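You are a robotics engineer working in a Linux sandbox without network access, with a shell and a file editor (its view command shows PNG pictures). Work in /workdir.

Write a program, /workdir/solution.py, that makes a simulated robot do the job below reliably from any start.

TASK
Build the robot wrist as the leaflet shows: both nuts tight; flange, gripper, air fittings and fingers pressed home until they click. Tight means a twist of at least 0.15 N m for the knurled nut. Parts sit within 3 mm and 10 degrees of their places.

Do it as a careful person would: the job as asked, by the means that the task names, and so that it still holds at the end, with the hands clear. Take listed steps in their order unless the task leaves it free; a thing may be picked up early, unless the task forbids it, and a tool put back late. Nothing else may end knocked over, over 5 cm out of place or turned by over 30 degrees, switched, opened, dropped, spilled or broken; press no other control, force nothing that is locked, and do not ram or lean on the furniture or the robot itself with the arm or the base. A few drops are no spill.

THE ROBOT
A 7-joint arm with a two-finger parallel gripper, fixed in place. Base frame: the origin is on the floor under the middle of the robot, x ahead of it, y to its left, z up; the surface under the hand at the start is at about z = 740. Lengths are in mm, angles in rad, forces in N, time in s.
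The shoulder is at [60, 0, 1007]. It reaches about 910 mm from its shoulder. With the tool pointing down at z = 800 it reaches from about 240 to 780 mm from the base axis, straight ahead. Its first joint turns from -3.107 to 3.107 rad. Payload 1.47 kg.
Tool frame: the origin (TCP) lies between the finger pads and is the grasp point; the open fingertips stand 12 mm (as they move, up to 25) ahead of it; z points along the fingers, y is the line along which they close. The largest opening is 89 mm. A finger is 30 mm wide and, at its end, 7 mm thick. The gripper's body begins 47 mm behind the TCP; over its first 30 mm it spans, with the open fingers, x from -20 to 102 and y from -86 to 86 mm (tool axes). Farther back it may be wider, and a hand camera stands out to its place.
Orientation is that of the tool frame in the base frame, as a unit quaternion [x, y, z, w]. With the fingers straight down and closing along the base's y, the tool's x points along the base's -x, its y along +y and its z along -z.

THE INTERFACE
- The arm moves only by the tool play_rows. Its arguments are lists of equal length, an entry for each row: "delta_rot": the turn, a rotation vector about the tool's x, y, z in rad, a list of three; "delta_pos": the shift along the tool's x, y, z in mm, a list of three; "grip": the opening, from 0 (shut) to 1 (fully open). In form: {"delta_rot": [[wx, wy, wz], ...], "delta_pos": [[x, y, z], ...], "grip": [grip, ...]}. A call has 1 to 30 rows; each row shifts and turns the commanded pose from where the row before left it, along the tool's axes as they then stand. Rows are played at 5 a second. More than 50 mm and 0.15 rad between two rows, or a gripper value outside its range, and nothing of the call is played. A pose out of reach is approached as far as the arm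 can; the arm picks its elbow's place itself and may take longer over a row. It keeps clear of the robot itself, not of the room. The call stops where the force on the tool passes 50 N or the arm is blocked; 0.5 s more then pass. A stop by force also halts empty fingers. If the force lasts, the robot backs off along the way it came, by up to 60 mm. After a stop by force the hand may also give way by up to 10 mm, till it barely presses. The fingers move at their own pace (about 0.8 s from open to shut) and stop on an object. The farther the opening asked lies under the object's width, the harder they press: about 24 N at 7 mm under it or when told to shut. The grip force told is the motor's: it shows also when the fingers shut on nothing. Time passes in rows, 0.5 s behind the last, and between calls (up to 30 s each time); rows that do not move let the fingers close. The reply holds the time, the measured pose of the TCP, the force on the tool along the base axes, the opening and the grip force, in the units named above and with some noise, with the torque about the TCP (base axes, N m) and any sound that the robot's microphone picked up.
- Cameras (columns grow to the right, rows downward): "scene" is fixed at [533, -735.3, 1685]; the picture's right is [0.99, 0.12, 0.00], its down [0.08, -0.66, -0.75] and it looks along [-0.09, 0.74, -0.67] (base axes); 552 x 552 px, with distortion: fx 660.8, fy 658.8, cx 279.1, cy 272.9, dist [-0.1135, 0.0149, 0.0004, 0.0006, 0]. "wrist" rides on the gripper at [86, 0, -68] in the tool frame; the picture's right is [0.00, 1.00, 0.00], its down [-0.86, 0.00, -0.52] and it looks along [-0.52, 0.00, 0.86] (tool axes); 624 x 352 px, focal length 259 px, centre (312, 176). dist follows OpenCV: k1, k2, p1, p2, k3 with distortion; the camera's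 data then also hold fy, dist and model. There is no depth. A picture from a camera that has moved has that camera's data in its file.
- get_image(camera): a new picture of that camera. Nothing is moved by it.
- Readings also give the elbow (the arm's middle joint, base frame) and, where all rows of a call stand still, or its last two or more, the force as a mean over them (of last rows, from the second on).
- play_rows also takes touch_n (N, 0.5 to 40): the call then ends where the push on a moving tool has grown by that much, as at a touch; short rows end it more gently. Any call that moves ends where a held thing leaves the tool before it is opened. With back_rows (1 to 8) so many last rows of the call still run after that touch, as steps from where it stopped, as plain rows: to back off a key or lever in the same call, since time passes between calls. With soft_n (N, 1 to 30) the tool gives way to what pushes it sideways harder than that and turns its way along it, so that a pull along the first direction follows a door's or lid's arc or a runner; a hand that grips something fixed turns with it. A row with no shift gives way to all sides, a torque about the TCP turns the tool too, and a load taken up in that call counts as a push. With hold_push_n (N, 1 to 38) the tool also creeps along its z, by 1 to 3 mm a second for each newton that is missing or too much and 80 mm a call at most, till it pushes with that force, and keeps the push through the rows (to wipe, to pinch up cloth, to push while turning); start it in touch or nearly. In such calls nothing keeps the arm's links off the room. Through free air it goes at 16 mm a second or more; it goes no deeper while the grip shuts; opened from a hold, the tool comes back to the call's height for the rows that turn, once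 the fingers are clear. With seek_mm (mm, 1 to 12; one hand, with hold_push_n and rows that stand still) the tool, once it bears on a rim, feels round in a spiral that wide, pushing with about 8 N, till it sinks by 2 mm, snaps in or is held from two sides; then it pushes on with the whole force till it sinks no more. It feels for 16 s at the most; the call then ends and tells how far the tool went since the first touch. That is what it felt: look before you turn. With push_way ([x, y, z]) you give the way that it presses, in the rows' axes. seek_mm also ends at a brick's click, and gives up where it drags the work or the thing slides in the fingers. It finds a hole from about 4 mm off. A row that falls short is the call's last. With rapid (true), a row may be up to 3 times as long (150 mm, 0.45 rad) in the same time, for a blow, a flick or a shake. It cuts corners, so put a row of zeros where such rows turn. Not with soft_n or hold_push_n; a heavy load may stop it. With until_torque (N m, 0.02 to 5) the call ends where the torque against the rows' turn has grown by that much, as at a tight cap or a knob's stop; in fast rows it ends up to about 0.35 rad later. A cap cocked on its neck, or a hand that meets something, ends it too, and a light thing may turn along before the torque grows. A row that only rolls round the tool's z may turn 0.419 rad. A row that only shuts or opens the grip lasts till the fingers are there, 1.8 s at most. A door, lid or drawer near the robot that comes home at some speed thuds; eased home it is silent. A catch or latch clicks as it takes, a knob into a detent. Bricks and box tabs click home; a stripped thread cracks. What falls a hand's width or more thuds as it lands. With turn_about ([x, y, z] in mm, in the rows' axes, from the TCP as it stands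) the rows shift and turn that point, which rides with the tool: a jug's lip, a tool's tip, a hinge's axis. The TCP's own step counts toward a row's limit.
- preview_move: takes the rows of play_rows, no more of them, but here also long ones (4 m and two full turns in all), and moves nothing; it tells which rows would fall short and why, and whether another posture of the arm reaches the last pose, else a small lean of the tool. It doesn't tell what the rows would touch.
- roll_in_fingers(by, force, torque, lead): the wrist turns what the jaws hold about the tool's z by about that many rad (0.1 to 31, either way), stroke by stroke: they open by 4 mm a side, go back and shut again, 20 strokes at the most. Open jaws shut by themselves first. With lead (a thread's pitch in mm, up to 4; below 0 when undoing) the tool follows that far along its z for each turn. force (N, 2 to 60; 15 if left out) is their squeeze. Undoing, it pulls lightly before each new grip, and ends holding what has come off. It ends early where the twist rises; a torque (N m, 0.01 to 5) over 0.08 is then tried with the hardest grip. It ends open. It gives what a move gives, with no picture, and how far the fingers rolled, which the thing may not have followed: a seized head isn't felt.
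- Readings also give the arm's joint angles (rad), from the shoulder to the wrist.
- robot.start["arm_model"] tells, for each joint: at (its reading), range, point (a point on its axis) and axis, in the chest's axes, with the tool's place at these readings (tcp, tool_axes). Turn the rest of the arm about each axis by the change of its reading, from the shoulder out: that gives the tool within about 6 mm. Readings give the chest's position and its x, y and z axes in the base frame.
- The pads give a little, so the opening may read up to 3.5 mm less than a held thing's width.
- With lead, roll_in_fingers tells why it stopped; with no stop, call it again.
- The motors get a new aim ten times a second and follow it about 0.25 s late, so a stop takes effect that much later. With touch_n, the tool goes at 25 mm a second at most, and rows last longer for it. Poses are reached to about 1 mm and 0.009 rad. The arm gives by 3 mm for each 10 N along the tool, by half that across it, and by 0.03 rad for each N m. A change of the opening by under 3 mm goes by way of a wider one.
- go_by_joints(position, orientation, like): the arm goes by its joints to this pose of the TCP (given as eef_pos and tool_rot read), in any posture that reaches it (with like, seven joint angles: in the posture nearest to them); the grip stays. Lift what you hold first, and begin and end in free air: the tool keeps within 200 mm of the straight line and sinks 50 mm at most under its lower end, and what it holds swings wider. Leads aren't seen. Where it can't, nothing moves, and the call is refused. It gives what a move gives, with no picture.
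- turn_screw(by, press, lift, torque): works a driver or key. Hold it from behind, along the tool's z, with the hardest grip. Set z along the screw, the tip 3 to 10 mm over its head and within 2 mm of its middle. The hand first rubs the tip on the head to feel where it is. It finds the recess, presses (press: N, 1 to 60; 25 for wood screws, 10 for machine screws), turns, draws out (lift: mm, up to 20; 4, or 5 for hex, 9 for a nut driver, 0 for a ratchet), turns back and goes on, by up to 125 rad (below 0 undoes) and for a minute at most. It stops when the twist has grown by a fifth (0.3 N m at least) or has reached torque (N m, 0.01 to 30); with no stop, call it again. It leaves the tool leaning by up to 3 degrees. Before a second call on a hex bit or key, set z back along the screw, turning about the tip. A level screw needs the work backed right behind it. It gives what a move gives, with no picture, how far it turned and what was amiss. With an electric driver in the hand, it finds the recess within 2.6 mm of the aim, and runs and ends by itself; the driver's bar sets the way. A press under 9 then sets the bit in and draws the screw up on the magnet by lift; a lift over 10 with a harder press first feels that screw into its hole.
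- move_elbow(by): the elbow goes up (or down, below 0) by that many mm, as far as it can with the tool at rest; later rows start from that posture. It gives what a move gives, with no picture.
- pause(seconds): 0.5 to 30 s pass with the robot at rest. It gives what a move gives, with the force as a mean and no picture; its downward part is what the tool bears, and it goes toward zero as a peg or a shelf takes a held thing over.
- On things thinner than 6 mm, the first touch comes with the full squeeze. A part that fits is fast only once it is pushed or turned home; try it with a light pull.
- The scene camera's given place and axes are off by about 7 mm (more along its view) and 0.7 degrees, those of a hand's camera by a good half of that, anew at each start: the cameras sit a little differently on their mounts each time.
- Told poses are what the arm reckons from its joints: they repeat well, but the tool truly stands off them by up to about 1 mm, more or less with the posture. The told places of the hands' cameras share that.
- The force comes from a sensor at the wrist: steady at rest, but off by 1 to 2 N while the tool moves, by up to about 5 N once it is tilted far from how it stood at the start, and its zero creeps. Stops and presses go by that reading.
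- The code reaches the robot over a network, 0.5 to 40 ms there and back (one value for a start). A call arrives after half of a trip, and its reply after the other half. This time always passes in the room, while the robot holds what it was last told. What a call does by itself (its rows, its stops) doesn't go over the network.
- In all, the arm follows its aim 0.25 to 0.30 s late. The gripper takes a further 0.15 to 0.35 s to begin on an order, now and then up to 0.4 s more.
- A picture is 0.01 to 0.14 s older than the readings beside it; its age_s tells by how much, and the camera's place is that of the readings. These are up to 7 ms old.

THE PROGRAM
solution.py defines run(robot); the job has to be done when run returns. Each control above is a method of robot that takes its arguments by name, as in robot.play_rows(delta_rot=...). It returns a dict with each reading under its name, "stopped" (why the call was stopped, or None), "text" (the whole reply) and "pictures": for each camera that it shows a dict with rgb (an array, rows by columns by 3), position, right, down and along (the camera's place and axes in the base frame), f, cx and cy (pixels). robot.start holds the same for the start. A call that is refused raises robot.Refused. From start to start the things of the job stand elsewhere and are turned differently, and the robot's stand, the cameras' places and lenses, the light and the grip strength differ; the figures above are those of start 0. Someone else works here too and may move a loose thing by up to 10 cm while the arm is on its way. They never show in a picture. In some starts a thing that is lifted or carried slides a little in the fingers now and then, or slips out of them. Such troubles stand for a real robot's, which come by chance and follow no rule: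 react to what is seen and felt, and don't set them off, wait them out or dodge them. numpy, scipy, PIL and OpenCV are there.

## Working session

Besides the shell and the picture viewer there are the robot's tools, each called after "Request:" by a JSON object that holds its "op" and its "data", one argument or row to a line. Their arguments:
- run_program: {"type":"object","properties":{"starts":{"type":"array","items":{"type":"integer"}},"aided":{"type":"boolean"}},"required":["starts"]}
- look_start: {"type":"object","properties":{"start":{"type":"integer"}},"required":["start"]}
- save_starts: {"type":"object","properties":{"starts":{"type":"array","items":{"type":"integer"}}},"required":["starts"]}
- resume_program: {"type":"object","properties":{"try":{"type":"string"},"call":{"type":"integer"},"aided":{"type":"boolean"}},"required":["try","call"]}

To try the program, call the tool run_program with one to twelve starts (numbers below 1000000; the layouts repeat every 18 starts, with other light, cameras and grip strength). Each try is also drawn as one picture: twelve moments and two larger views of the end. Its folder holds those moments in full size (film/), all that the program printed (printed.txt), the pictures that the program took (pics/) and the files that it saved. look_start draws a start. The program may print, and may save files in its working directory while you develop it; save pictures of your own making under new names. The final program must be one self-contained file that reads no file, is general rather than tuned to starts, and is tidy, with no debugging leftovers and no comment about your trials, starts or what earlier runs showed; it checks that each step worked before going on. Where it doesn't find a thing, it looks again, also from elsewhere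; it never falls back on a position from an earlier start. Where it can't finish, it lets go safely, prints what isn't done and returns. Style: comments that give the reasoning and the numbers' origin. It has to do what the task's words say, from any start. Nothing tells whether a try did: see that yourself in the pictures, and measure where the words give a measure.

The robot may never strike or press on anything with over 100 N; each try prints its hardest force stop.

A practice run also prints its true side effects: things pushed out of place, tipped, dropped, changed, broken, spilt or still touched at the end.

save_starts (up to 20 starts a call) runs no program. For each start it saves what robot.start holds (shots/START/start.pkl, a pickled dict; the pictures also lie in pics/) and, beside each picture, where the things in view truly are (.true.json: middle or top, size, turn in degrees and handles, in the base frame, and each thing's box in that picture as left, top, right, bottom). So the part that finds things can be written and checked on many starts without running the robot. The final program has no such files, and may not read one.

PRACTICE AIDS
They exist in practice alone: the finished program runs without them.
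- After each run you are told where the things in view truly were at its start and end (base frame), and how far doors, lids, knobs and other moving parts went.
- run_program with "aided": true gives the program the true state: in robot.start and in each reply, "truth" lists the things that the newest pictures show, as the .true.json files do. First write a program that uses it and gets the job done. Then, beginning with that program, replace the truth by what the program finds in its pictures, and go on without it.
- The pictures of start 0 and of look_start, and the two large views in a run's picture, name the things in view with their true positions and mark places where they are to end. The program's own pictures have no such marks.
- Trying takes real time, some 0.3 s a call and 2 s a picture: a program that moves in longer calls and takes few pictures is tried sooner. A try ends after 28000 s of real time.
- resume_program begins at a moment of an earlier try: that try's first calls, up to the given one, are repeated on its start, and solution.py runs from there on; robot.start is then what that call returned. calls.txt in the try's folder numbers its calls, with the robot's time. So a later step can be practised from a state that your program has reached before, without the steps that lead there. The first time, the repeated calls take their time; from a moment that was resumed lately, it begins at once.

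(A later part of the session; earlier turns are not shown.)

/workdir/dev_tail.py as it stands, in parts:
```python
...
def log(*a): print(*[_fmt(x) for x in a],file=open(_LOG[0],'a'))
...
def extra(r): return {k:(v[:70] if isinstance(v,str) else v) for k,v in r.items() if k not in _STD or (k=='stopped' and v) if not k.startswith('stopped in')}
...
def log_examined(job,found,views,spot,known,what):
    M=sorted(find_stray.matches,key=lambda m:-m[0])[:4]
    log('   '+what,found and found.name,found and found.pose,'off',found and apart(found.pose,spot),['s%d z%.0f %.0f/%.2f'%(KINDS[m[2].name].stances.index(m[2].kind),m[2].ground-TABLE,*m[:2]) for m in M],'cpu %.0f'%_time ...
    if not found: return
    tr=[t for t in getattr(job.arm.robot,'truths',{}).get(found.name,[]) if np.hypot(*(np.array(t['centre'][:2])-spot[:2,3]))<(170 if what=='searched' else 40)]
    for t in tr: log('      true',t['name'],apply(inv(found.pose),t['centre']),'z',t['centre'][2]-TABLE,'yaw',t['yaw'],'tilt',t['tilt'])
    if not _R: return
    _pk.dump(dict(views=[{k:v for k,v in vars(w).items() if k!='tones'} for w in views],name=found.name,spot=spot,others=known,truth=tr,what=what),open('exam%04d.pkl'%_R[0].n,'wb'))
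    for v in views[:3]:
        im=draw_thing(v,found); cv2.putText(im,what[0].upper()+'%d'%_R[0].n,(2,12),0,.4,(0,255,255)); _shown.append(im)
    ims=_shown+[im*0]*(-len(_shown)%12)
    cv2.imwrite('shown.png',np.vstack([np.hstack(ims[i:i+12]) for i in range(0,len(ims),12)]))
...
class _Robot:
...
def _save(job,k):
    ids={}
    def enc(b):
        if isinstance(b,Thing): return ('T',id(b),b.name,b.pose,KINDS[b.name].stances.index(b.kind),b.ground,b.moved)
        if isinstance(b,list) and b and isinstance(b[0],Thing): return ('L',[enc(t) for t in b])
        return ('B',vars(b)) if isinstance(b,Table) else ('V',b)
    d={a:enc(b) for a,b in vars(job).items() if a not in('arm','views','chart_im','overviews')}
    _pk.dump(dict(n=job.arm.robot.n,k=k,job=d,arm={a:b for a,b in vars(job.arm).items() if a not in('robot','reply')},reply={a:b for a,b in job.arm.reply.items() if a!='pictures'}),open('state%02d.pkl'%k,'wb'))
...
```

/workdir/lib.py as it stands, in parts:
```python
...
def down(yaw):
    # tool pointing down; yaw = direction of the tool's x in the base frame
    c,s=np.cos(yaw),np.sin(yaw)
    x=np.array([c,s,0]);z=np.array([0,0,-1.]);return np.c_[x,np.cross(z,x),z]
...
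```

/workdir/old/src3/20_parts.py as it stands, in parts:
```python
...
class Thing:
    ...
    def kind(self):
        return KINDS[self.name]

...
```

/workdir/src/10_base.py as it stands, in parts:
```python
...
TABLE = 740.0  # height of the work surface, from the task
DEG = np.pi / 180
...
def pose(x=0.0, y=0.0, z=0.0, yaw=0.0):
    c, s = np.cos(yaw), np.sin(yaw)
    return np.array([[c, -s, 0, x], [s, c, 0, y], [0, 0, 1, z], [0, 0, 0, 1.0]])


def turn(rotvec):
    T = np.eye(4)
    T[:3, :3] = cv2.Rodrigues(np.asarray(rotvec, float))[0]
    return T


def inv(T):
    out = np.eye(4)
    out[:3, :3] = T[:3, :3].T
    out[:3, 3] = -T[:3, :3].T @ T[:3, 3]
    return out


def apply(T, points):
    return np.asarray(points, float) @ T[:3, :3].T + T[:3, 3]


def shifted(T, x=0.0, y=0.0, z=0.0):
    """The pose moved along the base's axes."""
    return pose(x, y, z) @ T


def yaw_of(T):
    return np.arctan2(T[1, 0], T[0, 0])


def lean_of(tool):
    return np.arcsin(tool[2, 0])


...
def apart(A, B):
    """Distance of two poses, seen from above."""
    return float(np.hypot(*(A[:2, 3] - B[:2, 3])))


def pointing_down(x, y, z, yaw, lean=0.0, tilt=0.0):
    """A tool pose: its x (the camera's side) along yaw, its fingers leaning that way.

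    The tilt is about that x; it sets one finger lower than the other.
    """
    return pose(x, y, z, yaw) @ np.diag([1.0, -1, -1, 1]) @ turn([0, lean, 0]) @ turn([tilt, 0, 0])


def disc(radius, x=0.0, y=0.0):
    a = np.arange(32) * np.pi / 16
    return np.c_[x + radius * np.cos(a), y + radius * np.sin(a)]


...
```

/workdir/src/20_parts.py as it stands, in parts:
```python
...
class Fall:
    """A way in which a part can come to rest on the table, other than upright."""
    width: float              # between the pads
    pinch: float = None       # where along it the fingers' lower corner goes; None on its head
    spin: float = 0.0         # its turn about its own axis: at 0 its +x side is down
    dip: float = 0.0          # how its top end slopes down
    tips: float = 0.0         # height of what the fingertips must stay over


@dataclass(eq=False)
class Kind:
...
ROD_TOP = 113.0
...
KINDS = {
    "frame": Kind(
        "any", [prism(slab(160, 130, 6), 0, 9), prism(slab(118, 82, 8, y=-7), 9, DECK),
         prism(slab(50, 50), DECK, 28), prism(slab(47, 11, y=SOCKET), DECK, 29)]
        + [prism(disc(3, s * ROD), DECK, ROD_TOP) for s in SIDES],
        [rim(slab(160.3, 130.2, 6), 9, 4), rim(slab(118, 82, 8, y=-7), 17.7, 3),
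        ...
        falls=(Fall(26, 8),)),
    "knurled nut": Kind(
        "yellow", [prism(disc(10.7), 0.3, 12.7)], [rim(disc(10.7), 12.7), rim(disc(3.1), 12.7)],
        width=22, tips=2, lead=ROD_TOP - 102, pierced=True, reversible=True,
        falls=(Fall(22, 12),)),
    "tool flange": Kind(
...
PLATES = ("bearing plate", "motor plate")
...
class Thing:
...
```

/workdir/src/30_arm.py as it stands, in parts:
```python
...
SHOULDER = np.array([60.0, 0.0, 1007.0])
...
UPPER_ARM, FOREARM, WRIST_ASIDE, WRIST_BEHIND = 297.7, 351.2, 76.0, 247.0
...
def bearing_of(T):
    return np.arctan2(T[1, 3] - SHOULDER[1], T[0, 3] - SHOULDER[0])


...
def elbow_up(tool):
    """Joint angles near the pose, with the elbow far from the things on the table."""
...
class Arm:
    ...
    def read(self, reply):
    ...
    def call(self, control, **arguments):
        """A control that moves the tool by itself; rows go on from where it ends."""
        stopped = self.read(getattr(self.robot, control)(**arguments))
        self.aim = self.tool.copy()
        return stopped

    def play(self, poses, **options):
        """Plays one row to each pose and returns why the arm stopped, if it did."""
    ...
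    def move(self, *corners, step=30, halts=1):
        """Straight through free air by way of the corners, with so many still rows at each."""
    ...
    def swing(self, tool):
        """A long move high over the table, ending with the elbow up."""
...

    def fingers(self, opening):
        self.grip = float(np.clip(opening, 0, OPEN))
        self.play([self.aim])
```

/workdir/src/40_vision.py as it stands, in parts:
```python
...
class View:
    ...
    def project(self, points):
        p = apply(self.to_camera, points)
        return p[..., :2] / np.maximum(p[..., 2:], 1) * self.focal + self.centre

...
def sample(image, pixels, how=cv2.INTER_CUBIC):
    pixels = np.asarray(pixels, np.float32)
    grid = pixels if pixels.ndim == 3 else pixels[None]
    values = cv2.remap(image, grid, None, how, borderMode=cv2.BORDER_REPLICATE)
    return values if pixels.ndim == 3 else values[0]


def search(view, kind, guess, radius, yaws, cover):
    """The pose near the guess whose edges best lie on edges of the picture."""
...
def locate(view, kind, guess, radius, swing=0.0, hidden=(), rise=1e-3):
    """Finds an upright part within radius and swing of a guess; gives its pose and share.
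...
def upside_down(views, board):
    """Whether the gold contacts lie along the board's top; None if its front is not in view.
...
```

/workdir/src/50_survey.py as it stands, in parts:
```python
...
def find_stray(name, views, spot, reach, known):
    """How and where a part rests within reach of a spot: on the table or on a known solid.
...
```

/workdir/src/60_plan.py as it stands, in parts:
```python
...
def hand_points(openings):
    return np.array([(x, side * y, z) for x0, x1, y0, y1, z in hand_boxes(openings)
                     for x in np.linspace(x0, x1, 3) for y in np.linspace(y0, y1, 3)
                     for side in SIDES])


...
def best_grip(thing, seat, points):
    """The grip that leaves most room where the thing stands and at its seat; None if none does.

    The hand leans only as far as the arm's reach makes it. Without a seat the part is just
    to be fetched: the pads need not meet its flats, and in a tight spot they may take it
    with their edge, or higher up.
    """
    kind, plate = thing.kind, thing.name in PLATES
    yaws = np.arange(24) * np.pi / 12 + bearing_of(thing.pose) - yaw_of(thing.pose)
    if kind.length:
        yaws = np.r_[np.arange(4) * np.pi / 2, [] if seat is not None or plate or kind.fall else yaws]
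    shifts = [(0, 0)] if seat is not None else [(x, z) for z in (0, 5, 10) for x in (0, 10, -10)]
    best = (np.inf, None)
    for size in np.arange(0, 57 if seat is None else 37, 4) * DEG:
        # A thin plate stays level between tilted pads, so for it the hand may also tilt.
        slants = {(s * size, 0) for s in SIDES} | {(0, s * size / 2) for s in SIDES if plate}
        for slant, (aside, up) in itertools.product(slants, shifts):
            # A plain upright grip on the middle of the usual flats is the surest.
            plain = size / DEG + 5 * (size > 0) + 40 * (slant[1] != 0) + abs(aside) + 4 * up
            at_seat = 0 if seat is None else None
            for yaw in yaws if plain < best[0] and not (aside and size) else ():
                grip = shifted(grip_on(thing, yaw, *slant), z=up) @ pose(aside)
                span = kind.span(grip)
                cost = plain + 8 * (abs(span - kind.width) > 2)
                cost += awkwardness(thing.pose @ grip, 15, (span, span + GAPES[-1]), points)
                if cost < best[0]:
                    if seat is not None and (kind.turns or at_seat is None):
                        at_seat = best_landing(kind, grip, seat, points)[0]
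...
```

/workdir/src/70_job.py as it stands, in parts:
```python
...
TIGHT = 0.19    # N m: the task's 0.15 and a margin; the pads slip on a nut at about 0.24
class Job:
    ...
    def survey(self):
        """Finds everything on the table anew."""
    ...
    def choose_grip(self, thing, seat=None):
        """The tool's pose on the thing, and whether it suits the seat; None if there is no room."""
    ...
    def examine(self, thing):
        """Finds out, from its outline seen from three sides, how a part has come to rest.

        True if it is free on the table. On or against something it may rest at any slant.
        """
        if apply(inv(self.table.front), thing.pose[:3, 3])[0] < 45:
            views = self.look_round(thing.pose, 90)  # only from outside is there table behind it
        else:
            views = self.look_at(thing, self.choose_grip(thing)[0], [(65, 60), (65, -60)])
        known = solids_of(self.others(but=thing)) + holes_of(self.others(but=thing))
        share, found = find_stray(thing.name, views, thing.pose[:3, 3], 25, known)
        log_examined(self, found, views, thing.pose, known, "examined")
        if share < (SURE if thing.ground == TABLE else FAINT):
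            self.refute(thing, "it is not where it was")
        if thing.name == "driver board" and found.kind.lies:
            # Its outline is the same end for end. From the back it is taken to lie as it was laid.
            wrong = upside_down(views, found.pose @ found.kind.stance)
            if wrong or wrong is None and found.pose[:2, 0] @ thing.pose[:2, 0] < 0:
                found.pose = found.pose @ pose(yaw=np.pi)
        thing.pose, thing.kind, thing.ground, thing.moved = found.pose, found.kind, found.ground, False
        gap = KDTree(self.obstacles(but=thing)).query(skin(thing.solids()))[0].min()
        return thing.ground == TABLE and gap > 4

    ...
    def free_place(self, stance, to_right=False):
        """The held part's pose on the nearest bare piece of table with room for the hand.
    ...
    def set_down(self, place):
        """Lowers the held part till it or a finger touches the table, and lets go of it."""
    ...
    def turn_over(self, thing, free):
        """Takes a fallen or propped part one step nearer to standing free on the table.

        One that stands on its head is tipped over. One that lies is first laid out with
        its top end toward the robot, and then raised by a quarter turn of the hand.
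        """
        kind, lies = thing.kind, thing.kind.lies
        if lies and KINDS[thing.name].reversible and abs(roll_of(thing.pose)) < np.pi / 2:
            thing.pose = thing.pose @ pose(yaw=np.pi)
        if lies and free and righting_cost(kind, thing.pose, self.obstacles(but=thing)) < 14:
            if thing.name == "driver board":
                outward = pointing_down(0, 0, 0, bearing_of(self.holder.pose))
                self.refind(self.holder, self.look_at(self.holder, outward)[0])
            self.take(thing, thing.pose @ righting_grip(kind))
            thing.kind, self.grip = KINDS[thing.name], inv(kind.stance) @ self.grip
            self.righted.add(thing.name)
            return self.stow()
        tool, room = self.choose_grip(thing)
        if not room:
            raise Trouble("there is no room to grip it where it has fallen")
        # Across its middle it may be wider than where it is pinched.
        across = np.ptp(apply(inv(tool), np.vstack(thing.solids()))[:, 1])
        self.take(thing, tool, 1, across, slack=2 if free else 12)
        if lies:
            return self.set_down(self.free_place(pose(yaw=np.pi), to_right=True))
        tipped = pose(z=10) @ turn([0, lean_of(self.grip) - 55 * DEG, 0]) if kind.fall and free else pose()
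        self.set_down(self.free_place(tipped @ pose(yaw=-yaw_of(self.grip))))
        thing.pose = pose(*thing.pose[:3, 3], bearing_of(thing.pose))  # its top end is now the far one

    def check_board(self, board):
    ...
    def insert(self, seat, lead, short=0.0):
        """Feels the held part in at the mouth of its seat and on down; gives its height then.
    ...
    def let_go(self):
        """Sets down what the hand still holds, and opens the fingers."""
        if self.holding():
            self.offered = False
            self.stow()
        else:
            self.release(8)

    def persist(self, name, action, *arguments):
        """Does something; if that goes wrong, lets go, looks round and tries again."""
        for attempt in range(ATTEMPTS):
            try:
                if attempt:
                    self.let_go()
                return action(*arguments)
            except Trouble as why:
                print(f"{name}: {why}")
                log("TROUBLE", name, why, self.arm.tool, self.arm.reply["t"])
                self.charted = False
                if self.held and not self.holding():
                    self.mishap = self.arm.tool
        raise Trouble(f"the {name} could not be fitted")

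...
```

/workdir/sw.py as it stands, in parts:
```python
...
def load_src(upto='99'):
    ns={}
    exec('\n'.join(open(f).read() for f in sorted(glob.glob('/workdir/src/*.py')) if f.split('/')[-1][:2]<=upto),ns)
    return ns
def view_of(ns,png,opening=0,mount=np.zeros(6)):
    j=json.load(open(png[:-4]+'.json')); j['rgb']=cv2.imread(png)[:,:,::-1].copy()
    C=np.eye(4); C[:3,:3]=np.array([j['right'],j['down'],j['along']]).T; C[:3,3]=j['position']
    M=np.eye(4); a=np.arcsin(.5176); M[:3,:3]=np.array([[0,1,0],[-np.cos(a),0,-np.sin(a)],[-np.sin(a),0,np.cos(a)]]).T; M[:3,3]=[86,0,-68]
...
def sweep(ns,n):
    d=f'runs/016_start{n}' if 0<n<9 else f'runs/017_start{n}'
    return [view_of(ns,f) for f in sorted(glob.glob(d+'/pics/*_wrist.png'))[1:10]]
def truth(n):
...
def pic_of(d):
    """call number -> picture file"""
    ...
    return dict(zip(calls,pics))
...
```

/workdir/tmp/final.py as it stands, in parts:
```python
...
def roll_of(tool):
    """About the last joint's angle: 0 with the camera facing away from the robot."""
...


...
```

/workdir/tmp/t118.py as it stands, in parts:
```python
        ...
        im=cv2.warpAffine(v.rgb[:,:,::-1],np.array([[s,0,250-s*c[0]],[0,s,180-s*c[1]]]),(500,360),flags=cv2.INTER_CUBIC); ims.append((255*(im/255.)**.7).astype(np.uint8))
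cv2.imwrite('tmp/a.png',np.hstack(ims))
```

```bash
cd /workdir; sed -n 268,335p runs/037_start131/calls.txt | awk '{printf "%s %s %s | ", $1,$2,substr($4,1,4)} END {print ""}'; echo; sed -n 305,470p runs/037_start132/calls.txt | awk '{printf "%s %s %s|", $1,int($2),substr($4,1,2)} END {print ""}'; python3 - <<'E'
import sys; sys.path.insert(0,'.')
from sw import *
ns=load_src('50'); globals().update(ns)
for d,a,b in (('runs/037_start131',262,340),('runs/037_start132',305,470)):
    P=pic_of(d); out=[]
    for k in sorted(P):
        if a<k<b and 'wrist' in P[k]:
            T=view_of(ns,P[k]).tool
            if T[2,3]<935 or '131' in d: out.append('%d:%s (%.0f %.0f %.0f) roll %.0f lean %.0f'%(k,P[k][-13:-10],*T[:3,3],roll_of(T)/DEG,lean_of(T)/DEG))
    print(d,'; '.join(out))
E
ls runs/037_start131/film
```

```text
268 565.4 play | 269 627.4 roll | 270 628.4 play | 271 689.0 roll | 272 690.0 play | 273 749.7 roll | 274 750.9 play | 275 753.2 play | 276 755.7 go_b | 277 757.7 play | 278 761.2 play | 279 762.1 play | 280 764.2 play | 281 766.9 go_b | 282 770.2 play | 283 770.2 get_ | 284 772.5 play | 285 774.5 play | 286 776.0 play | 287 782.7 play | 288 784.5 play | 289 784.5 get_ | 290 786.6 play | 291 790.7 play | 292 799.2 play | 293 800.3 play | 294 801.5 play | 295 802.9 play | 296 802.9 get_ | 297 806.0 play | 298 807.9 play | 299 872.1 roll | 300 873.0 play | 301 933.0 roll | 302 934.0 play | 303 995.9 roll | 304 996.9 play | 305 1038.8 roll | 306 1040.1 play | 307 1042.1 play | 308 1042.9 play | 309 1043.7 play | 310 1045.1 play | 311 1045.8 play | 312 1046.6 play | 313 1048.2 play | 314 1049.6 play | 315 1050.4 play | 316 1051.1 play | 317 1052.1 play | 318 1053.6 play | 319 1054.3 play | 320 1055.1 play | 321 1056.2 play | 322 1057.6 play | 323 1058.4 play |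 324 1059.2 play | 325 1060.3 play | 326 1061.7 play | 327 1062.5 play | 328 1063.3 play | 329 1064.5 play | 330 1065.9 play | 331 1066.6 play | 332 1067.4 play | 333 1068.6 play | 334 1069.3 play | 335 1070.1 play | 

305 612 pl|306 613 pl|307 615 pl|308 617 go|309 621 pl|310 621 ge|311 623 pl|312 625 pl|313 626 pl|314 629 pl|315 630 pl|316 630 ge|317 632 pl|318 633 pl|319 635 go|320 636 pl|321 636 ge|322 637 go|323 638 pl|324 638 ge|325 640 go|326 641 pl|327 641 ge|328 643 go|329 644 pl|330 644 ge|331 646 go|332 647 pl|333 647 ge|334 649 go|335 651 pl|336 651 ge|337 652 go|338 653 pl|339 653 ge|340 655 go|341 656 pl|342 656 ge|343 658 go|344 659 pl|345 659 ge|346 660 go|347 661 pl|348 662 ge|349 663 go|350 664 pl|351 664 ge|352 675 pl|353 677 go|354 680 pl|355 680 ge|356 682 pl|357 682 ge|358 685 pl|359 685 ge|360 688 pl|361 690 go|362 693 pl|363 693 ge|364 695 pl|365 697 pl|366 698 pl|367 702 pl|368 702 ge|369 704 pl|370 710 pl|371 712 pl|372 713 pl|373 715 pl|374 715 ge|375 716 pl|376 719 pl|377 720 go|378 722 pl|379 725 pl|380 726 pl|381 730 pl|382 732 go|383 734 pl|384 734 ge|385 738 pl|386 740 pl|387 741 pl|388 745 pl|389 745 ge|390 747 pl|391 752 pl|392 754 pl|393 756 pl|394 757 pl|395 758 pl|396 759 pl|397 759 ge|398 760 pl|399 763 pl|400 764 go|401 766 pl|402 769 pl|403 770 pl|404 771 pl|405 772 pl|406 776 pl|407 777 go|408 779 pl|409 779 ge|410 782 pl|411 784 pl|412 786 pl|413 788 pl|414 788 ge|415 791 pl|416 795 pl|417 797 pl|418 799 pl|419 800 pl|420 801 pl|421 802 pl|422 802 ge|423 803 pl|424 806 pl|425 807 go|426 809 pl|427 812 pl|428 814 pl|429 815 pl|430 816 pl|431 817 pl|432 817 ge|433 819 pl|434 820 go|435 822 pl|436 822 ge|437 823 go|438 824 pl|439 824 ge|440 825 go|441 826 pl|442 826 ge|443 828 go|444 829 pl|445 829 ge|446 831 go|447 832 pl|448 832 ge|449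 833 go|450 834 pl|451 834 ge|452 836 go|453 837 pl|454 837 ge|455 839 go|456 840 pl|457 840 ge|458 842 go|459 843 pl|460 843 ge|461 845 go|462 847 pl|463 847 ge|464 848 go|465 849 pl|466 849 ge|467 861 pl|468 864 go|469 865 pl|470 866 ge|
runs/037_start131 266:305 (356 202 898) roll -0 lean 0; 283:325 (713 70 791) roll 0 lean 0; 289:331 (286 203 904) roll -9 lean 0; 296:339 (275 189 897) roll -9 lean 1
runs/037_start132 348:278 (213 363 830) roll -135 lean 0; 351:282 (214 364 830) roll -45 lean -0; 355:286 (214 364 830) roll 45 lean -0; 357:290 (214 363 830) roll 135 lean 0; 359:295 (190 307 802) roll -0 lean -0; 363:300 (454 392 907) roll 6 lean 0; 368:308 (439 381 896) roll 7 lean -0; 374:312 (646 288 797) roll 59 lean -0; 384:317 (534 466 896) roll 88 lean 0; 389:324 (511 398 896) roll 85 lean 0; 397:328 (309 580 805) roll 0 lean -0; 409:333 (486 360 902) roll 1 lean -0; 414:340 (475 350 895) roll 1 lean -0; 422:350 (639 136 791) roll 0 lean 0
00_0s.png
01_17s.png
02_60s.png
03_108s.png
04_149s.png
05_190s.png
06_261s.png
07_342s.png
08_433s.png
09_542s.png
10_933s.png
11_1070s.png
```

View /workdir/runs/037_start131/film.png

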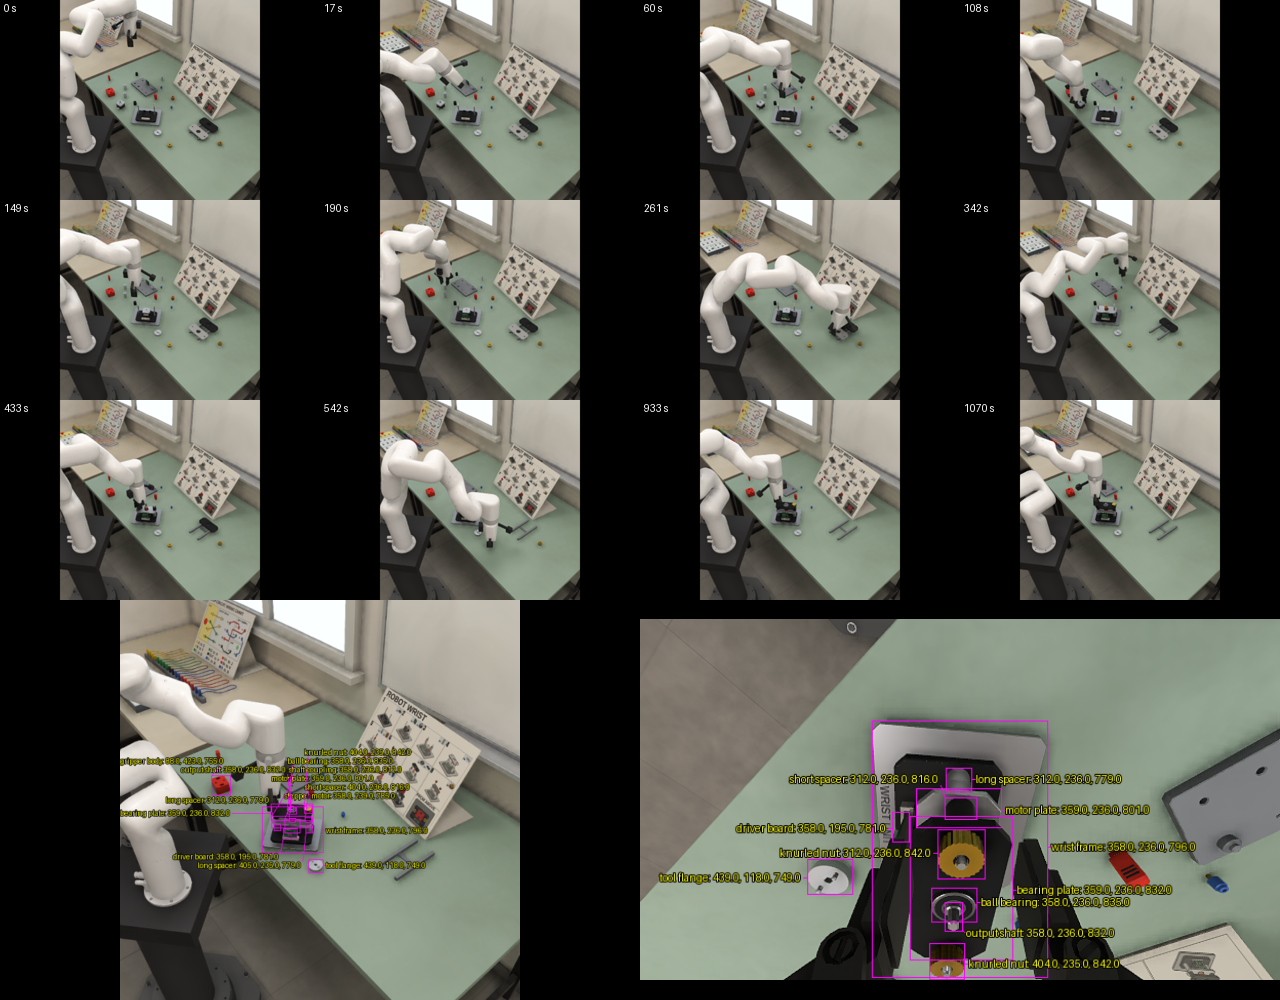

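View /workdir/runs/037_start132/film.png

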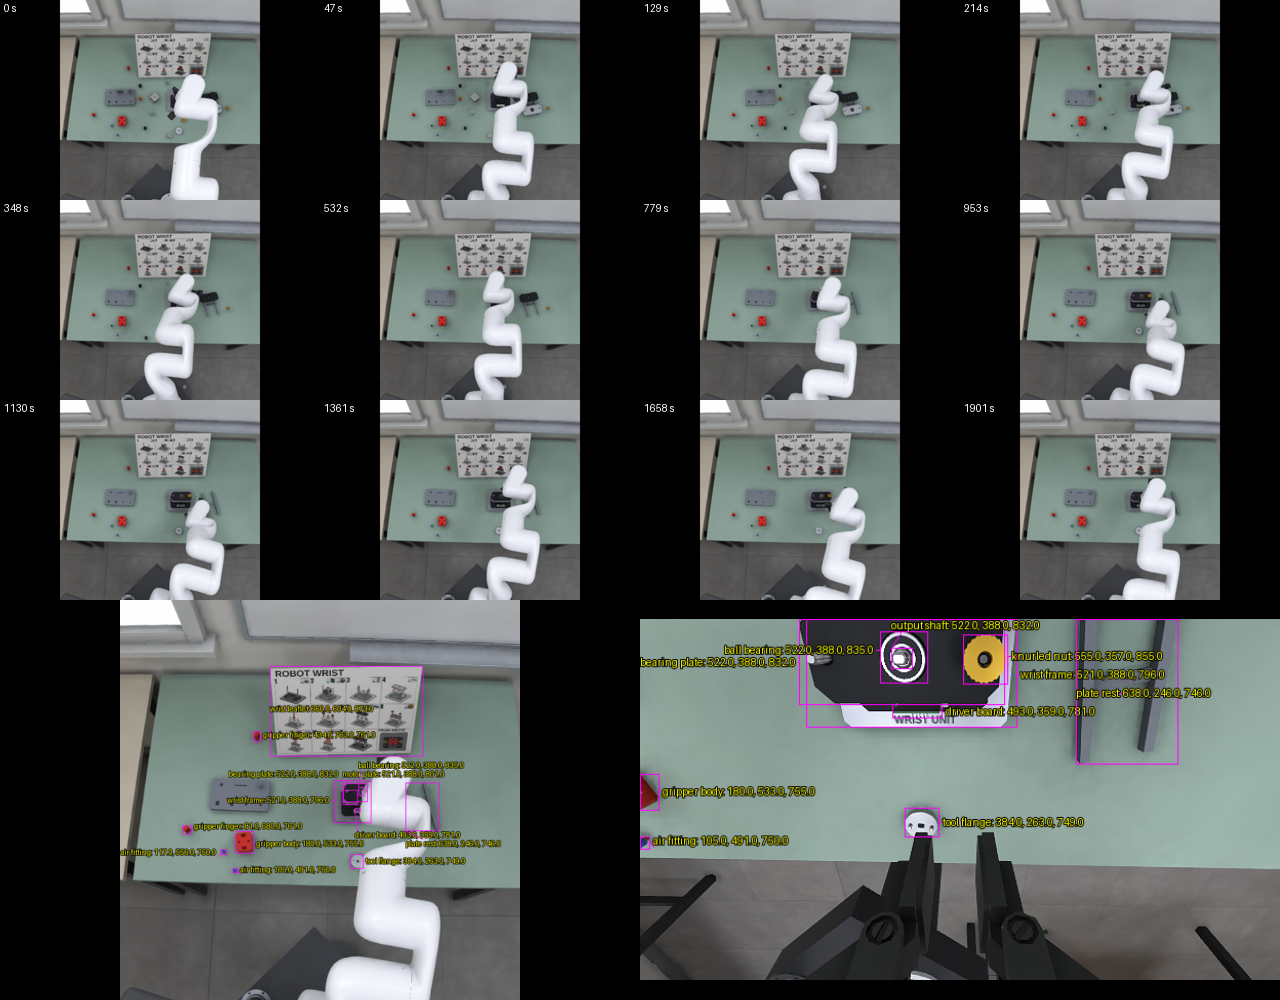

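```bash
cd /workdir && grep -H -E "true (knurled|long spacer|short spacer|shaft coup|ball)" runs/*/log.txt | awk '{print $1,$3,$4,"z",$(NF-4),"tilt",$NF}' | sed 's#runs/##; s#/log.txt:##' | sort | uniq -c | awk '{$1="";printf "%s;",$0} END {print ""}' | cut -c1-2500; grep -h -A1 "^STEP 1[12]" runs/*/log.txt | head -0; for f in $(grep -l "true knurled" runs/*/log.txt); do echo "== $f"; awk '/true knurled/{f=1} f&&/true kn|touch|truth|TROUBLE|pressed| roll [0-9]+\.[0-9]+ \[/{print substr($0,1,110); n++} n>9{exit}' $f; done | head -60; python3 - <<'E'
import sys; sys.path.insert(0,'.')
from sw import *
import glob
ns=load_src('50'); globals().update(ns)
d='runs/037_start132'; ims=[]
for f in sorted(glob.glob(d+'/pics/*_wrist.png'),key=lambda f:int(f.split('/')[-1].split('_')[0])):
    n=int(f.split('/')[-1].split('_')[0])
    if not 345<n<480: continue
    v=view_of(ns,f); T=v.tool
    if T[2,3]>915: continue
    h=cv2.cvtColor(v.rgb,cv2.COLOR_RGB2HSV); m=np.uint8((h[...,0]>14)&(h[...,0]<32)&(h[...,1]>120)&(h[...,2]>90))
    k,l,s,c=cv2.connectedComponentsWithStats(m)
    if k<2 or s[1:,4].max()<400: continue
    i=1+s[1:,4].argmax(); c=c[i]; z=70/max(s[i,2:4])*2
    im=cv2.warpAffine(v.rgb[:,:,::-1],np.array([[z,0,90-z*c[0]],[0,z,90-z*c[1]]]),(180,180),flags=cv2.INTER_CUBIC); cv2.putText(im,'%d z%.0f'%(n,T[2,3]),(2,12),0,.45,(255,0,255)); ims.append(im)
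ims=ims[:14]; ims+=[ims[0]*0]*(-len(ims)%7); cv2.imwrite('tmp/a.png',np.vstack([np.hstack(ims[i:i+7]) for i in range(0,len(ims),7)]))
E
```

```text
 023_start19 knurled nut z ] tilt 0; 023_start19 long spacer z ] tilt 90; 023_start24 short spacer z ] tilt 0; 023_start24 short spacer z ] tilt 90; 023_start26 knurled nut z ] tilt 0; 023_start26 long spacer z ] tilt 90; 024_start29 knurled nut z ] tilt 0; 024_start30 short spacer z ] tilt 0; 025_start1 ball bearing z 15.00 tilt 0; 025_start1 knurled nut z 18.00 tilt 0; 025_start1 knurled nut z 7.00 tilt 0; 025_start10 long spacer z 19.00 tilt 0; 025_start5 shaft coupling z 10.00 tilt 90; 025_start8 short spacer z 12.00 tilt 180; 026_start12 knurled nut z 7.00 tilt 0; 026_start17 long spacer z 19.00 tilt 0; 026_start17 long spacer z 9.00 tilt 90; 026_start4 ball bearing z 4.00 tilt 0; 026_start7 ball bearing z 15.00 tilt 0; 027_start40 shaft coupling z 12.00 tilt 0; 027_start41 short spacer z 76.00 tilt 0; 027_start41 short spacer z 9.00 tilt 91; 029_start41 short spacer z 12.00 tilt 0; 029_start41 short spacer z 76.00 tilt 0; 029_start41 short spacer z 9.00 tilt 90; 029_start41 short spacer z 9.00 tilt 91; 032_start43 shaft coupling z 12.00 tilt 0; 032_start44 shaft coupling z 12.00 tilt 0; 032_start46 shaft coupling z 12.00 tilt 0;
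== runs/023_start19/log.txt
      true knurled nut [ 0.95 -1.85  7.  ] yaw -32.00 tilt 0
TROUBLE long spacer there is no room to set it down <510.70 42.70 764.50 | 179.8 6.7 0.0> 396.60
   touch [ 0.2  -0.48 -0.1 ] [-0.3  0.   0.1]
TROUBLE long spacer there is no room to set it down <559.20 19.90 764.00 | 179.9 6.1 0.2> 474.20
   touch [ 0.65 -0.14 -0.  ] [-0.6  0.2  0.6]
TROUBLE long spacer there is no room to set it down <560.10 19.40 764.40 | 179.8 6.5 0.2> 553.40
== runs/023_start26/log.txt
      true knurled nut [-1.02  0.63  7.  ] yaw 32.00 tilt 0
   touch [-0.05  0.19  0.95] [ 0.6 -0.1  0.7]
TROUBLE driver board there is no room to set it down <247.70 608.50 765.00 | -151.2 -97.6 -0.2> 520.90
   touch [ 0.08 -0.47  0.09] [ 0.1 -1.3  3.4]
   touch [ 1.05 -0.18  6.12] [1.8 0.7 0.9]
   push 8 {'seek_mm': 2.5} [ 0.91 -1.56  4.96] {'stopped': 'stopped in row 5: it sank and bears again, or is h
TROUBLE long spacer there is no room to set it down <503.50 193.20 765.70 | 175.7 38.7 0.0> 660.80
   touch [0.13 0.29 0.1 ] [ 0.2  0.2 -0.1]
TROUBLE long spacer there is no room to set it down <520.10 197.60 766.10 | -175.9 -38.3 -0.0> 736.60
   touch [ 0.    0.94 -0.2 ] [ 0.1  0.  -0.2]
== runs/024_start29/log.txt
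      true knurled nut [1.46 0.84 7.  ] yaw 154.00 tilt 0
   touch [ 0.38 -0.48 -0.1 ] [ 0.1 -0.7  1.3]
   truth [[-47.0, 0.2, 108.0, -11, 0], [45.3, -0.1, 108.0, 118, 0]]
   touch [ 0.48  0.31 -0.3 ] [-1.3 -0.9  5.2]
   truth [[-1.0, -1.1, 110.0, 180, 0]]
   touch [0.2  0.36 1.1 ] [-0.5 -0.4  1.8]
   truth [[-0.9, -1.3, 127.0, 1, 0]]
   touch [ 0.09 -0.12  0.1 ] [0.  0.  0.5]
   truth []
   touch [ 0.48  0.51 -0.2 ] [-0.5 -0.1  3.8]
== runs/025_start1/log.txt
      true knurled nut [ 0.2 -0.9  8. ] z 18.00 yaw 32.00 tilt 0
      true knurled nut [1.4 0.9 8. ] z 18.00 yaw 32.00 tilt 0
   touch [-0.35  0.13 -1.2 ] [-0.7 -0.4  2.4]
      true knurled nut [0.72 0.58 7.  ] z 7.00 yaw 34.00 tilt 0
TROUBLE ball bearing it is not in sight <678.20 112.00 897.90 | -53.8 -171.7 -0.0> 629.60
TROUBLE ball bearing it is not in sight <677.00 112.00 898.30 | -83.5 159.5 -0.2> 798.00
TROUBLE ball bearing it is not in sight <677.70 110.80 897.90 | 83.4 -159.5 0.2> 970.70
== runs/026_start12/log.txt
      true knurled nut [ 0.04 -0.62  7.  ] z 7.00 yaw -70.00 tilt 0
   touch [-0.24  0.22 -0.3 ] [-0.3  0.2  0.7]
   touch [-1.54  0.28 10.44] [0.5 0.5 0.7]
   push 8 {'seek_mm': 2.5} [ 0.4  -0.22  7.94] {'the tool went since the first touch': [-2.5, 3.1, -0.6]}
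   touch [-0.48  0.02  9.92] [-0.1  0.2  0.9]
   push 8 {'seek_mm': 2.5} [ 0.35 -0.29  7.83] {'the tool went since the first touch': [-1.8, 3.0, -0.8]}
   touch [-0.37  0.26  9.13] [-0.3  0.6  0.4]
   push 8 {'seek_mm': 2.5} [ 0.07 -0.23  7.66] {'the tool went since the first touch': [0.2, -1.0, -2.6]}
   touch [-0.74 -0.85  6.72] [-0.2  0.1  1. ]
   push 8 {'seek_mm': 2.5} [ 0.04 -0.38  6.99] {'stopped': 'stopped in row 5: it sank and bears again, or is h
```

View /workdir/tmp/a.png

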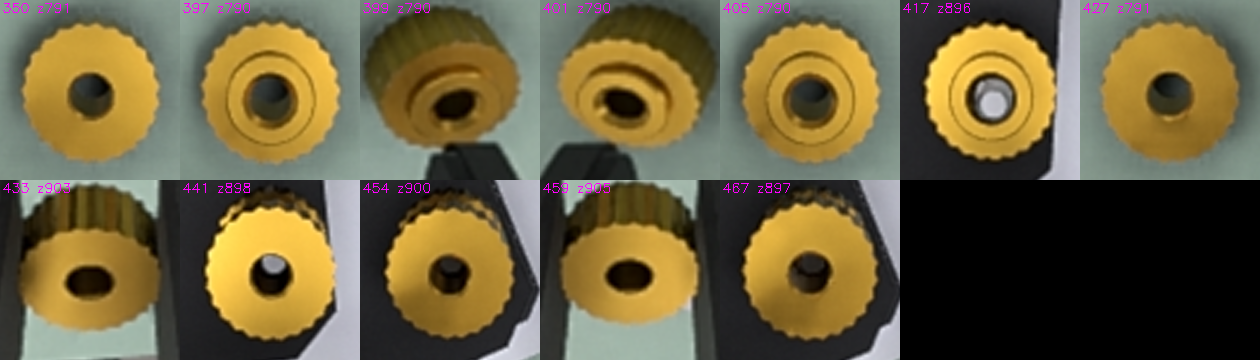

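```bash
cd /workdir && grep -n -A22 "^def upside_down" src/40_vision.py; cat > tmp/tn.py <<'E'
import sys; sys.path.insert(0,'.')
from sw import *
ns=load_src('50'); globals().update(ns)
def ring(view,T):
    T=locate(view,KINDS['knurled nut'],T,4,0)[0]
    light=np.array([sample(view.tones,view.project(apply(T,np.c_[disc(r),np.full(32,12.7)])))[:,0] for r in np.arange(5,8.6,0.25)])
    return np.median(np.ptp(light,axis=0)),np.median(np.abs(np.diff(light,2,axis=0)).max(0))
def nut(view):
    h=cv2.cvtColor(view.rgb,cv2.COLOR_RGB2HSV); m=np.uint8((h[...,0]>14)&(h[...,0]<32)&(h[...,1]>120)&(h[...,2]>90))
    k,l,s,c=cv2.connectedComponentsWithStats(m)
    if k<2 or s[1:,4].max()<400: return
    u=c[1+s[1:,4].argmax()]; r=view.camera[:3,:3]@np.r_[(u-view.centre)/view.focal,1]; e=view.camera[:3,3]; p=e+r*(TABLE+11-e[2])/r[2]
    T,sh=locate(view,KINDS['knurled nut'],pose(*p[:2],TABLE),6,0)
    return T if sh>.5 else None
import glob
for d in sorted(glob.glob('runs/037*')+glob.glob('runs/035*')):
    out=[]
    for f in sorted(glob.glob(d+'/pics/*_wrist.json')):
        j=json.load(open(f))
        if not 850<j['position'][2]<865 or (int(f.split('/')[-1].split('_')[0])>430 and '132' in d): continue
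        v=view_of(ns,f[:-5]+'.png',89); T=nut(v)
        if T is not None: out.append('%s:%.3f/%.3f'%(f.split('/')[-1][:3],*ring(v,T)))
    print(d[-3:],*out)
E
timeout 100 python3 tmp/tn.py | cut -c1-170
```

```text
242:def upside_down(views, board):
243-    """Whether the gold contacts lie along the board's top; None if its front is not in view.
244-
245-    They are warmer than the green by 0.3 or more, the white lettering by 0.1 at most.
246-    """
247-    top = [(x, -0.8, z) for x in range(-14, 15) for z in (36, 38)]
248-    green = [(x, -0.8, z) for x in (-15, -13, 13, 15) for z in (24, 27, 30)]
249-    warmths = [[np.median(sample(view.tones, view.project(apply(board, strip)))[:, 2])
250-                for strip in (top, green)]
251-               for view in views if apply(inv(board), view.camera[:3, 3])[1] < -40]
252-    log("   contacts", np.array(warmths))
253-    return any(a - b > 0.22 for a, b in warmths) if warmths else None
254-
255-
256-def face_flats(views, shaft):
257-    """The shaft's pose, turned till its model's flats lie along the real ones.
258-
259-    The key is only 20 pixels wide and full of highlights, but each flat shows as several
260-    straight, parallel edges. Summed along the right direction, they stand out most.
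261-    """
262-    x, y = np.meshgrid(np.linspace(-2.7, 2.7, 11), np.arange(-5, 5.1, 0.2))
263-    patch = np.dstack([x, y, np.full_like(x, 37.6)])
264-    angles, votes = np.arange(-90, 90, 2), 0
112 378:0.032/0.008 410:0.041/0.007
113 163:0.041/0.012 301:0.059/0.007 335:0.032/0.006
114
115 386:0.036/0.007 434:0.038/0.004 474:0.042/0.008
116
117
118 293:0.090/0.010 325:0.038/0.007
119 296:0.029/0.006 328:0.039/0.006
120 333:0.038/0.008 413:0.041/0.007 415:0.048/0.009 417:0.022/0.008 421:0.034/0.007
121 332:0.034/0.009
122 170:0.046/0.006 317:0.048/0.016 351:0.047/0.013
123 153:0.063/0.009 325:0.033/0.004
125 290:0.042/0.011 322:0.046/0.010
126 343:0.056/0.016
127 154:0.049/0.008
128 293:0.029/0.005
129
130 170:0.037/0.009 435:0.043/0.004
131 293:0.062/0.011 325:0.053/0.012
132 350:0.033/0.004 397:0.264/0.120 401:0.539/0.088 405:0.263/0.122 427:0.042/0.005
133 358:0.031/0.004 390:0.046/0.006
134 157:0.031/0.006 295:0.029/0.004 327:0.034/0.005
135
136
```

```bash
cd /workdir && cp -r src old/src8 && python3 - <<'E'
def sub(f,a,b):
    s=open(f).read(); assert s.count(a)==1,(f,a,s.count(a)); open(f,'w').write(s.replace(a,b))
f='src/20_parts.py'
sub(f,'''    tips: float = 0.0         # height of what the fingertips must stay over
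''','''    tips: float = 0.0         # height of what the fingertips must stay over
    lean: float = 0.0         # the hand's on it: leaning back, it can tip it over farther
''')
sub(f,'''    "knurled nut": Kind(''','''    # The nut has a low collar, which goes down. It is so squat that it takes 60 degrees to tip.
    "knurled nut": Kind(''')
sub(f,'''lead=ROD_TOP - 102, pierced=True, reversible=True,
        falls=(Fall(22, 12),)),''','''lead=ROD_TOP - 102, pierced=True,
        falls=(Fall(22, 12), Fall(22, tips=1.5, lean=-32 * DEG))),''')
f='src/40_vision.py'
sub(f,'''def face_flats(views, shaft):''','''def collar_up(views, nut):
    """Whether the nut stands on its head.

    Across the collar's edge, 6.5 mm from the axis, the brightness changes by 0.25 or more;
    across the nut's flat top by 0.09 at most.
    """
    nut = locate(views[0], KINDS["knurled nut"], nut, 4, 0)[0]
    rings = apply(nut, [np.c_[disc(r), np.full(32, 12.7)] for r in np.arange(5, 8.6, 0.25)])
    steps = [np.median(np.ptp(sample(view.tones, view.project(rings))[..., 0], axis=0)) for view in views]
    log("   collar", np.array(steps))
    return np.median(steps) > 0.15


def face_flats(views, shaft):''')
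f='src/60_plan.py'
sub(f,'''    kind, plate = thing.kind, thing.name in PLATES
    yaws =''','''    kind, plate = thing.kind, thing.name in PLATES
    lean = kind.fall.lean if kind.fall else 0
    yaws =''')
sub(f,'''            plain = size / DEG + 5 * (size > 0) + 40 * (slant[1] != 0) + abs(aside) + 4 * up
''','''            plain = (abs(slant[0] - lean) + 2 * abs(slant[1])) / DEG
            plain += 5 * (size > 0) + 40 * (slant[1] != 0) + abs(aside) + 4 * up
''')
f='src/30_arm.py'
sub(f,'''    def fingers(self, opening):''','''    def lift_elbow(self):
        """Brings the elbow back up if it has swung aside, where the forearm can meet the robot's body."""
        top = SHOULDER[2] + UPPER_ARM * np.cos(elbow_up(self.tool)[1] + 0.177)
        sag = top - self.reply["elbow"][2]
        log("   elbow", self.reply["elbow"], "sag", sag, self.reply["joint angles"])
        if sag > 25:
            try:
                self.call("move_elbow", by=float(sag))
                log("   lifted", self.reply["elbow"], self.tool, self.reply["t"], extra(self.reply))
            except self.robot.Refused as why:
                print(f"The elbow stays low: {why}")

    def fingers(self, opening):''')
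f='src/70_job.py'
sub(f,'''        if thing.name == "driver board" and found.kind.lies:
            # Its outline is the same end for end. From the back it is taken to lie as it was laid.
            wrong = upside_down(views, found.pose @ found.kind.stance)
            if wrong or wrong is None and found.pose[:2, 0] @ thing.pose[:2, 0] < 0:
                found.pose = found.pose @ pose(yaw=np.pi)
''','''        # The outlines of board and nut are the same end for end. Where nothing else tells the
        # ends apart, they are taken to lie as they were laid, and are checked once they stand.
        nut = thing.name == "knurled nut"
        if (nut or thing.name == "driver board") and found.kind.lies:
            wrong = None if nut else upside_down(views, found.pose @ found.kind.stance)
            if wrong or wrong is None and found.pose[:2, 0] @ thing.pose[:2, 0] < 0:
                found.pose = found.pose @ pose(yaw=np.pi)
        elif nut:
            found.kind = KINDS[thing.name].stances[-1 if collar_up(views, found.pose) else 0]
''')
sub(f,'''        self.set_down(self.free_place(tipped @ pose(yaw=-yaw_of(self.grip))))
        thing.pose = pose(*thing.pose[:3, 3], bearing_of(thing.pose))  # its top end is now the far one
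''','''        stance = tipped @ pose(yaw=-yaw_of(self.grip))
        tips = apply(stance @ self.grip, hand_points([kind.width]))[:, 2].min()
        self.set_down(self.free_place(shifted(stance, z=max(0, -tips))))
        thing.pose = pose(*thing.pose[:3, 3], bearing_of(thing.pose))  # its top end is now the far one
        if free and kind.fall and kind.fall.lean:
            thing.kind = KINDS[thing.name].stances[1]
''')
sub(f,'''            slipped = re.search(r"at about ([\\d.]+) N m", stopped)
''','''            arm.lift_elbow()  # it drifts from stroke to stroke
            slipped = re.search(r"at about ([\\d.]+) N m", stopped)
''')
sub(f,'''                if attempt:
                    self.let_go()
''','''                if attempt:
                    self.arm.lift_elbow()
                    self.let_go()
''')
E
cat > tmp/e_flip.py <<'E'
def run(robot):
    t0=_time.time(); job=Job(_Robot(robot)); arm=job.arm
    fr=[t['centre'] for t in robot.start['truth'] if t['name']=='wrist frame']
    near=fr and np.hypot(fr[0][0]-360,fr[0][1]-236)<30
    try:
        if near:
            real=abs(fr[0][0]-360)>8
            T=pointing_down(312,236,905,bearing_of(pose(312,236)))
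            if real: T=pointing_down(194,318,905,bearing_of(pose(194,318)))
            arm.swing(shifted(T,z=80)); arm.move(T); arm.lift_elbow()
            if real: T=pointing_down(194,318,740+40+25,yaw_of(T)); arm.grip=30; arm.move(T,step=10)
            for k in range(4):
                if _time.time()-t0>330: break
                arm.grip=20
                try:
                    s=arm.call('roll_in_fingers',by=31,force=15,torque=TIGHT,lead=0.01)
                    log('roll',arm.reply['t'],s,arm.tool,roll_of(arm.tool)/DEG,arm.reply['elbow'],arm.reply['joint angles'],'wall %.0f'%(_time.time()-t0))
                except robot.Refused as e: log('refused',e)
                if not real:
                    for j in range(4):
                        for goal,st in ((-2.6,0.4),(2.6,0.25)):
                            r=roll_of(arm.aim); n=int(abs(goal-r)/st)+1
                            arm.play([pointing_down(312,236,905,bearing_of(T)-x) for x in np.linspace(r,goal,n+1)[1:]])
                    log('emul',arm.reply['t'],arm.tool,arm.reply['elbow'],arm.reply['joint angles'])
                if k%2: arm.lift_elbow()
            arm.lift_elbow(); arm.grip=40
            log('down',arm.call('move_elbow',by=-260),arm.reply['elbow'],arm.tool,arm.reply['joint angles'],arm.reply['t'],arm.reply['text'][-200:])
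            arm.lift_elbow(); arm.lift_elbow(); arm.move(shifted(arm.aim,z=60)); log('up',arm.tool)
        else:
            job.survey(); _save(job,0)
            nut=min([t for t in job.loose if t.name=='knurled nut'],key=lambda t:apart(t.pose,pose()))
            job.loose=[t for t in job.loose if t is nut or t.name!='knurled nut']+[Thing('ball bearing',t.pose) for t in job.loose if t is not nut and t.name=='knurled nut']
            nut.moved=True; free=job.examine(nut); nut.kind=KINDS[nut.name].stances[-1]
            for k in range(9):
                log('TURN',k,'stance',KINDS[nut.name].stances.index(nut.kind),'free',free,nut.pose,'wall %.0f'%(_time.time()-t0))
                if k and not nut.kind.fall and free: nut.kind=KINDS[nut.name].stances[-1]; log('UPRIGHT; again')
                if _time.time()-t0>480: break
                job.turn_over(nut,free); free=job.examine(nut)
    except Exception:
        log('FAILED',_tb.format_exc())
    raise RuntimeError('practice build')
E
EXP=tmp/e_flip.py ./mk.sh 0 && cat > tmp/tl2.py <<'E'
import sys; sys.path.insert(0,'.')
from sw import *
ns={}; exec('\n'.join(open(f).read() for f in sorted(glob.glob('/workdir/src/*.py'))+['dev_tail.py']),ns); globals().update(ns)
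ns['_LOG'][0]='/dev/stdout'
import time
fs=sorted(glob.glob('runs/037_start132/pics/*_wrist.png')); g=lambda n:view_of(ns,[f for f in fs if f.split('/')[-1].startswith(str(n))][0],89)
V=[g(397),g(399),g(401)]; v=V[0]; print(collar_up(V,find_stray('knurled nut',V,v.tool[:3,3]+v.tool[:3,0]*60,25,[])[1].pose))
for f in sorted(glob.glob('runs/027*/state11.pkl'))[:5]:
    job,k=ns['_load'](types.SimpleNamespace(Refused=Exception,start=None),f)
    for th in [t for t in job.loose if t.name=='knurled nut']:
        th.kind=kind=KINDS[th.name].stances[-1]; t0=time.time()
        tool,room=job.choose_grip(th); job.held=th; job.grip=inv(th.pose)@tool; job.arm.opening=22; job.loose.remove(th)
        stance=pose(z=10)@turn([0,lean_of(job.grip)-55*DEG,0])@pose(yaw=-yaw_of(job.grip)); tips=apply(stance@job.grip,hand_points([22]))[:,2].min()
        P=job.free_place(shifted(stance,z=max(0,-tips))); job.held=None
        print(f[5:-12],room,'lean %.0f roll %.0f tips %.1f'%(lean_of(tool)/DEG,roll_of(tool)/DEG,tips),ns['_fmt'](P),'%.0f'%(lean_of(P@job.grip)/DEG),'%.1fs'%(time.time()-t0))
E
timeout 100 python3 tmp/tl2.py 2>&1 | tail -15
```

```text
   collar [0.26 0.46 0.17]
True
027_start32 True lean -32 roll 0 tips -9.4 <405.67 -272.24 759.41 | -56.1 -66.5 3.0> 55 0.4s
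027_start32 True lean -32 roll 0 tips -9.4 <405.67 -272.24 759.41 | -64.3 -59.1 14.7> 55 0.3s
027_start33 True lean -32 roll -15 tips -9.4 <399.23 325.31 759.41 | 53.4 -68.9 9.6> 55 0.3s
027_start33 True lean -32 roll 44 tips -9.4 <399.23 325.31 759.41 | 19.4 -88.6 49.9> 55 0.3s
027_start34 True lean -32 roll -165 tips -9.4 <538.87 344.65 759.41 | 102.9 22.7 -102.0> 55 0.3s
027_start34 True lean -32 roll 75 tips -9.4 <538.87 344.65 759.41 | -31.8 -93.5 84.8> 55 0.2s
027_start35 True lean -32 roll 0 tips -9.4 <252.02 395.89 759.41 | 53.2 -72.5 44.3> 55 0.3s
027_start35 True lean -32 roll 0 tips -9.4 <252.02 395.89 759.41 | 49.1 -76.2 49.7> 55 0.3s
027_start36 True lean -32 roll 0 tips -9.4 <499.89 9.71 759.41 | 2.9 -87.0 -1.0> 55 0.3s
027_start36 True lean -32 roll 0 tips -9.4 <499.89 9.71 759.41 | -6.1 -86.9 8.4> 55 0.3s
```

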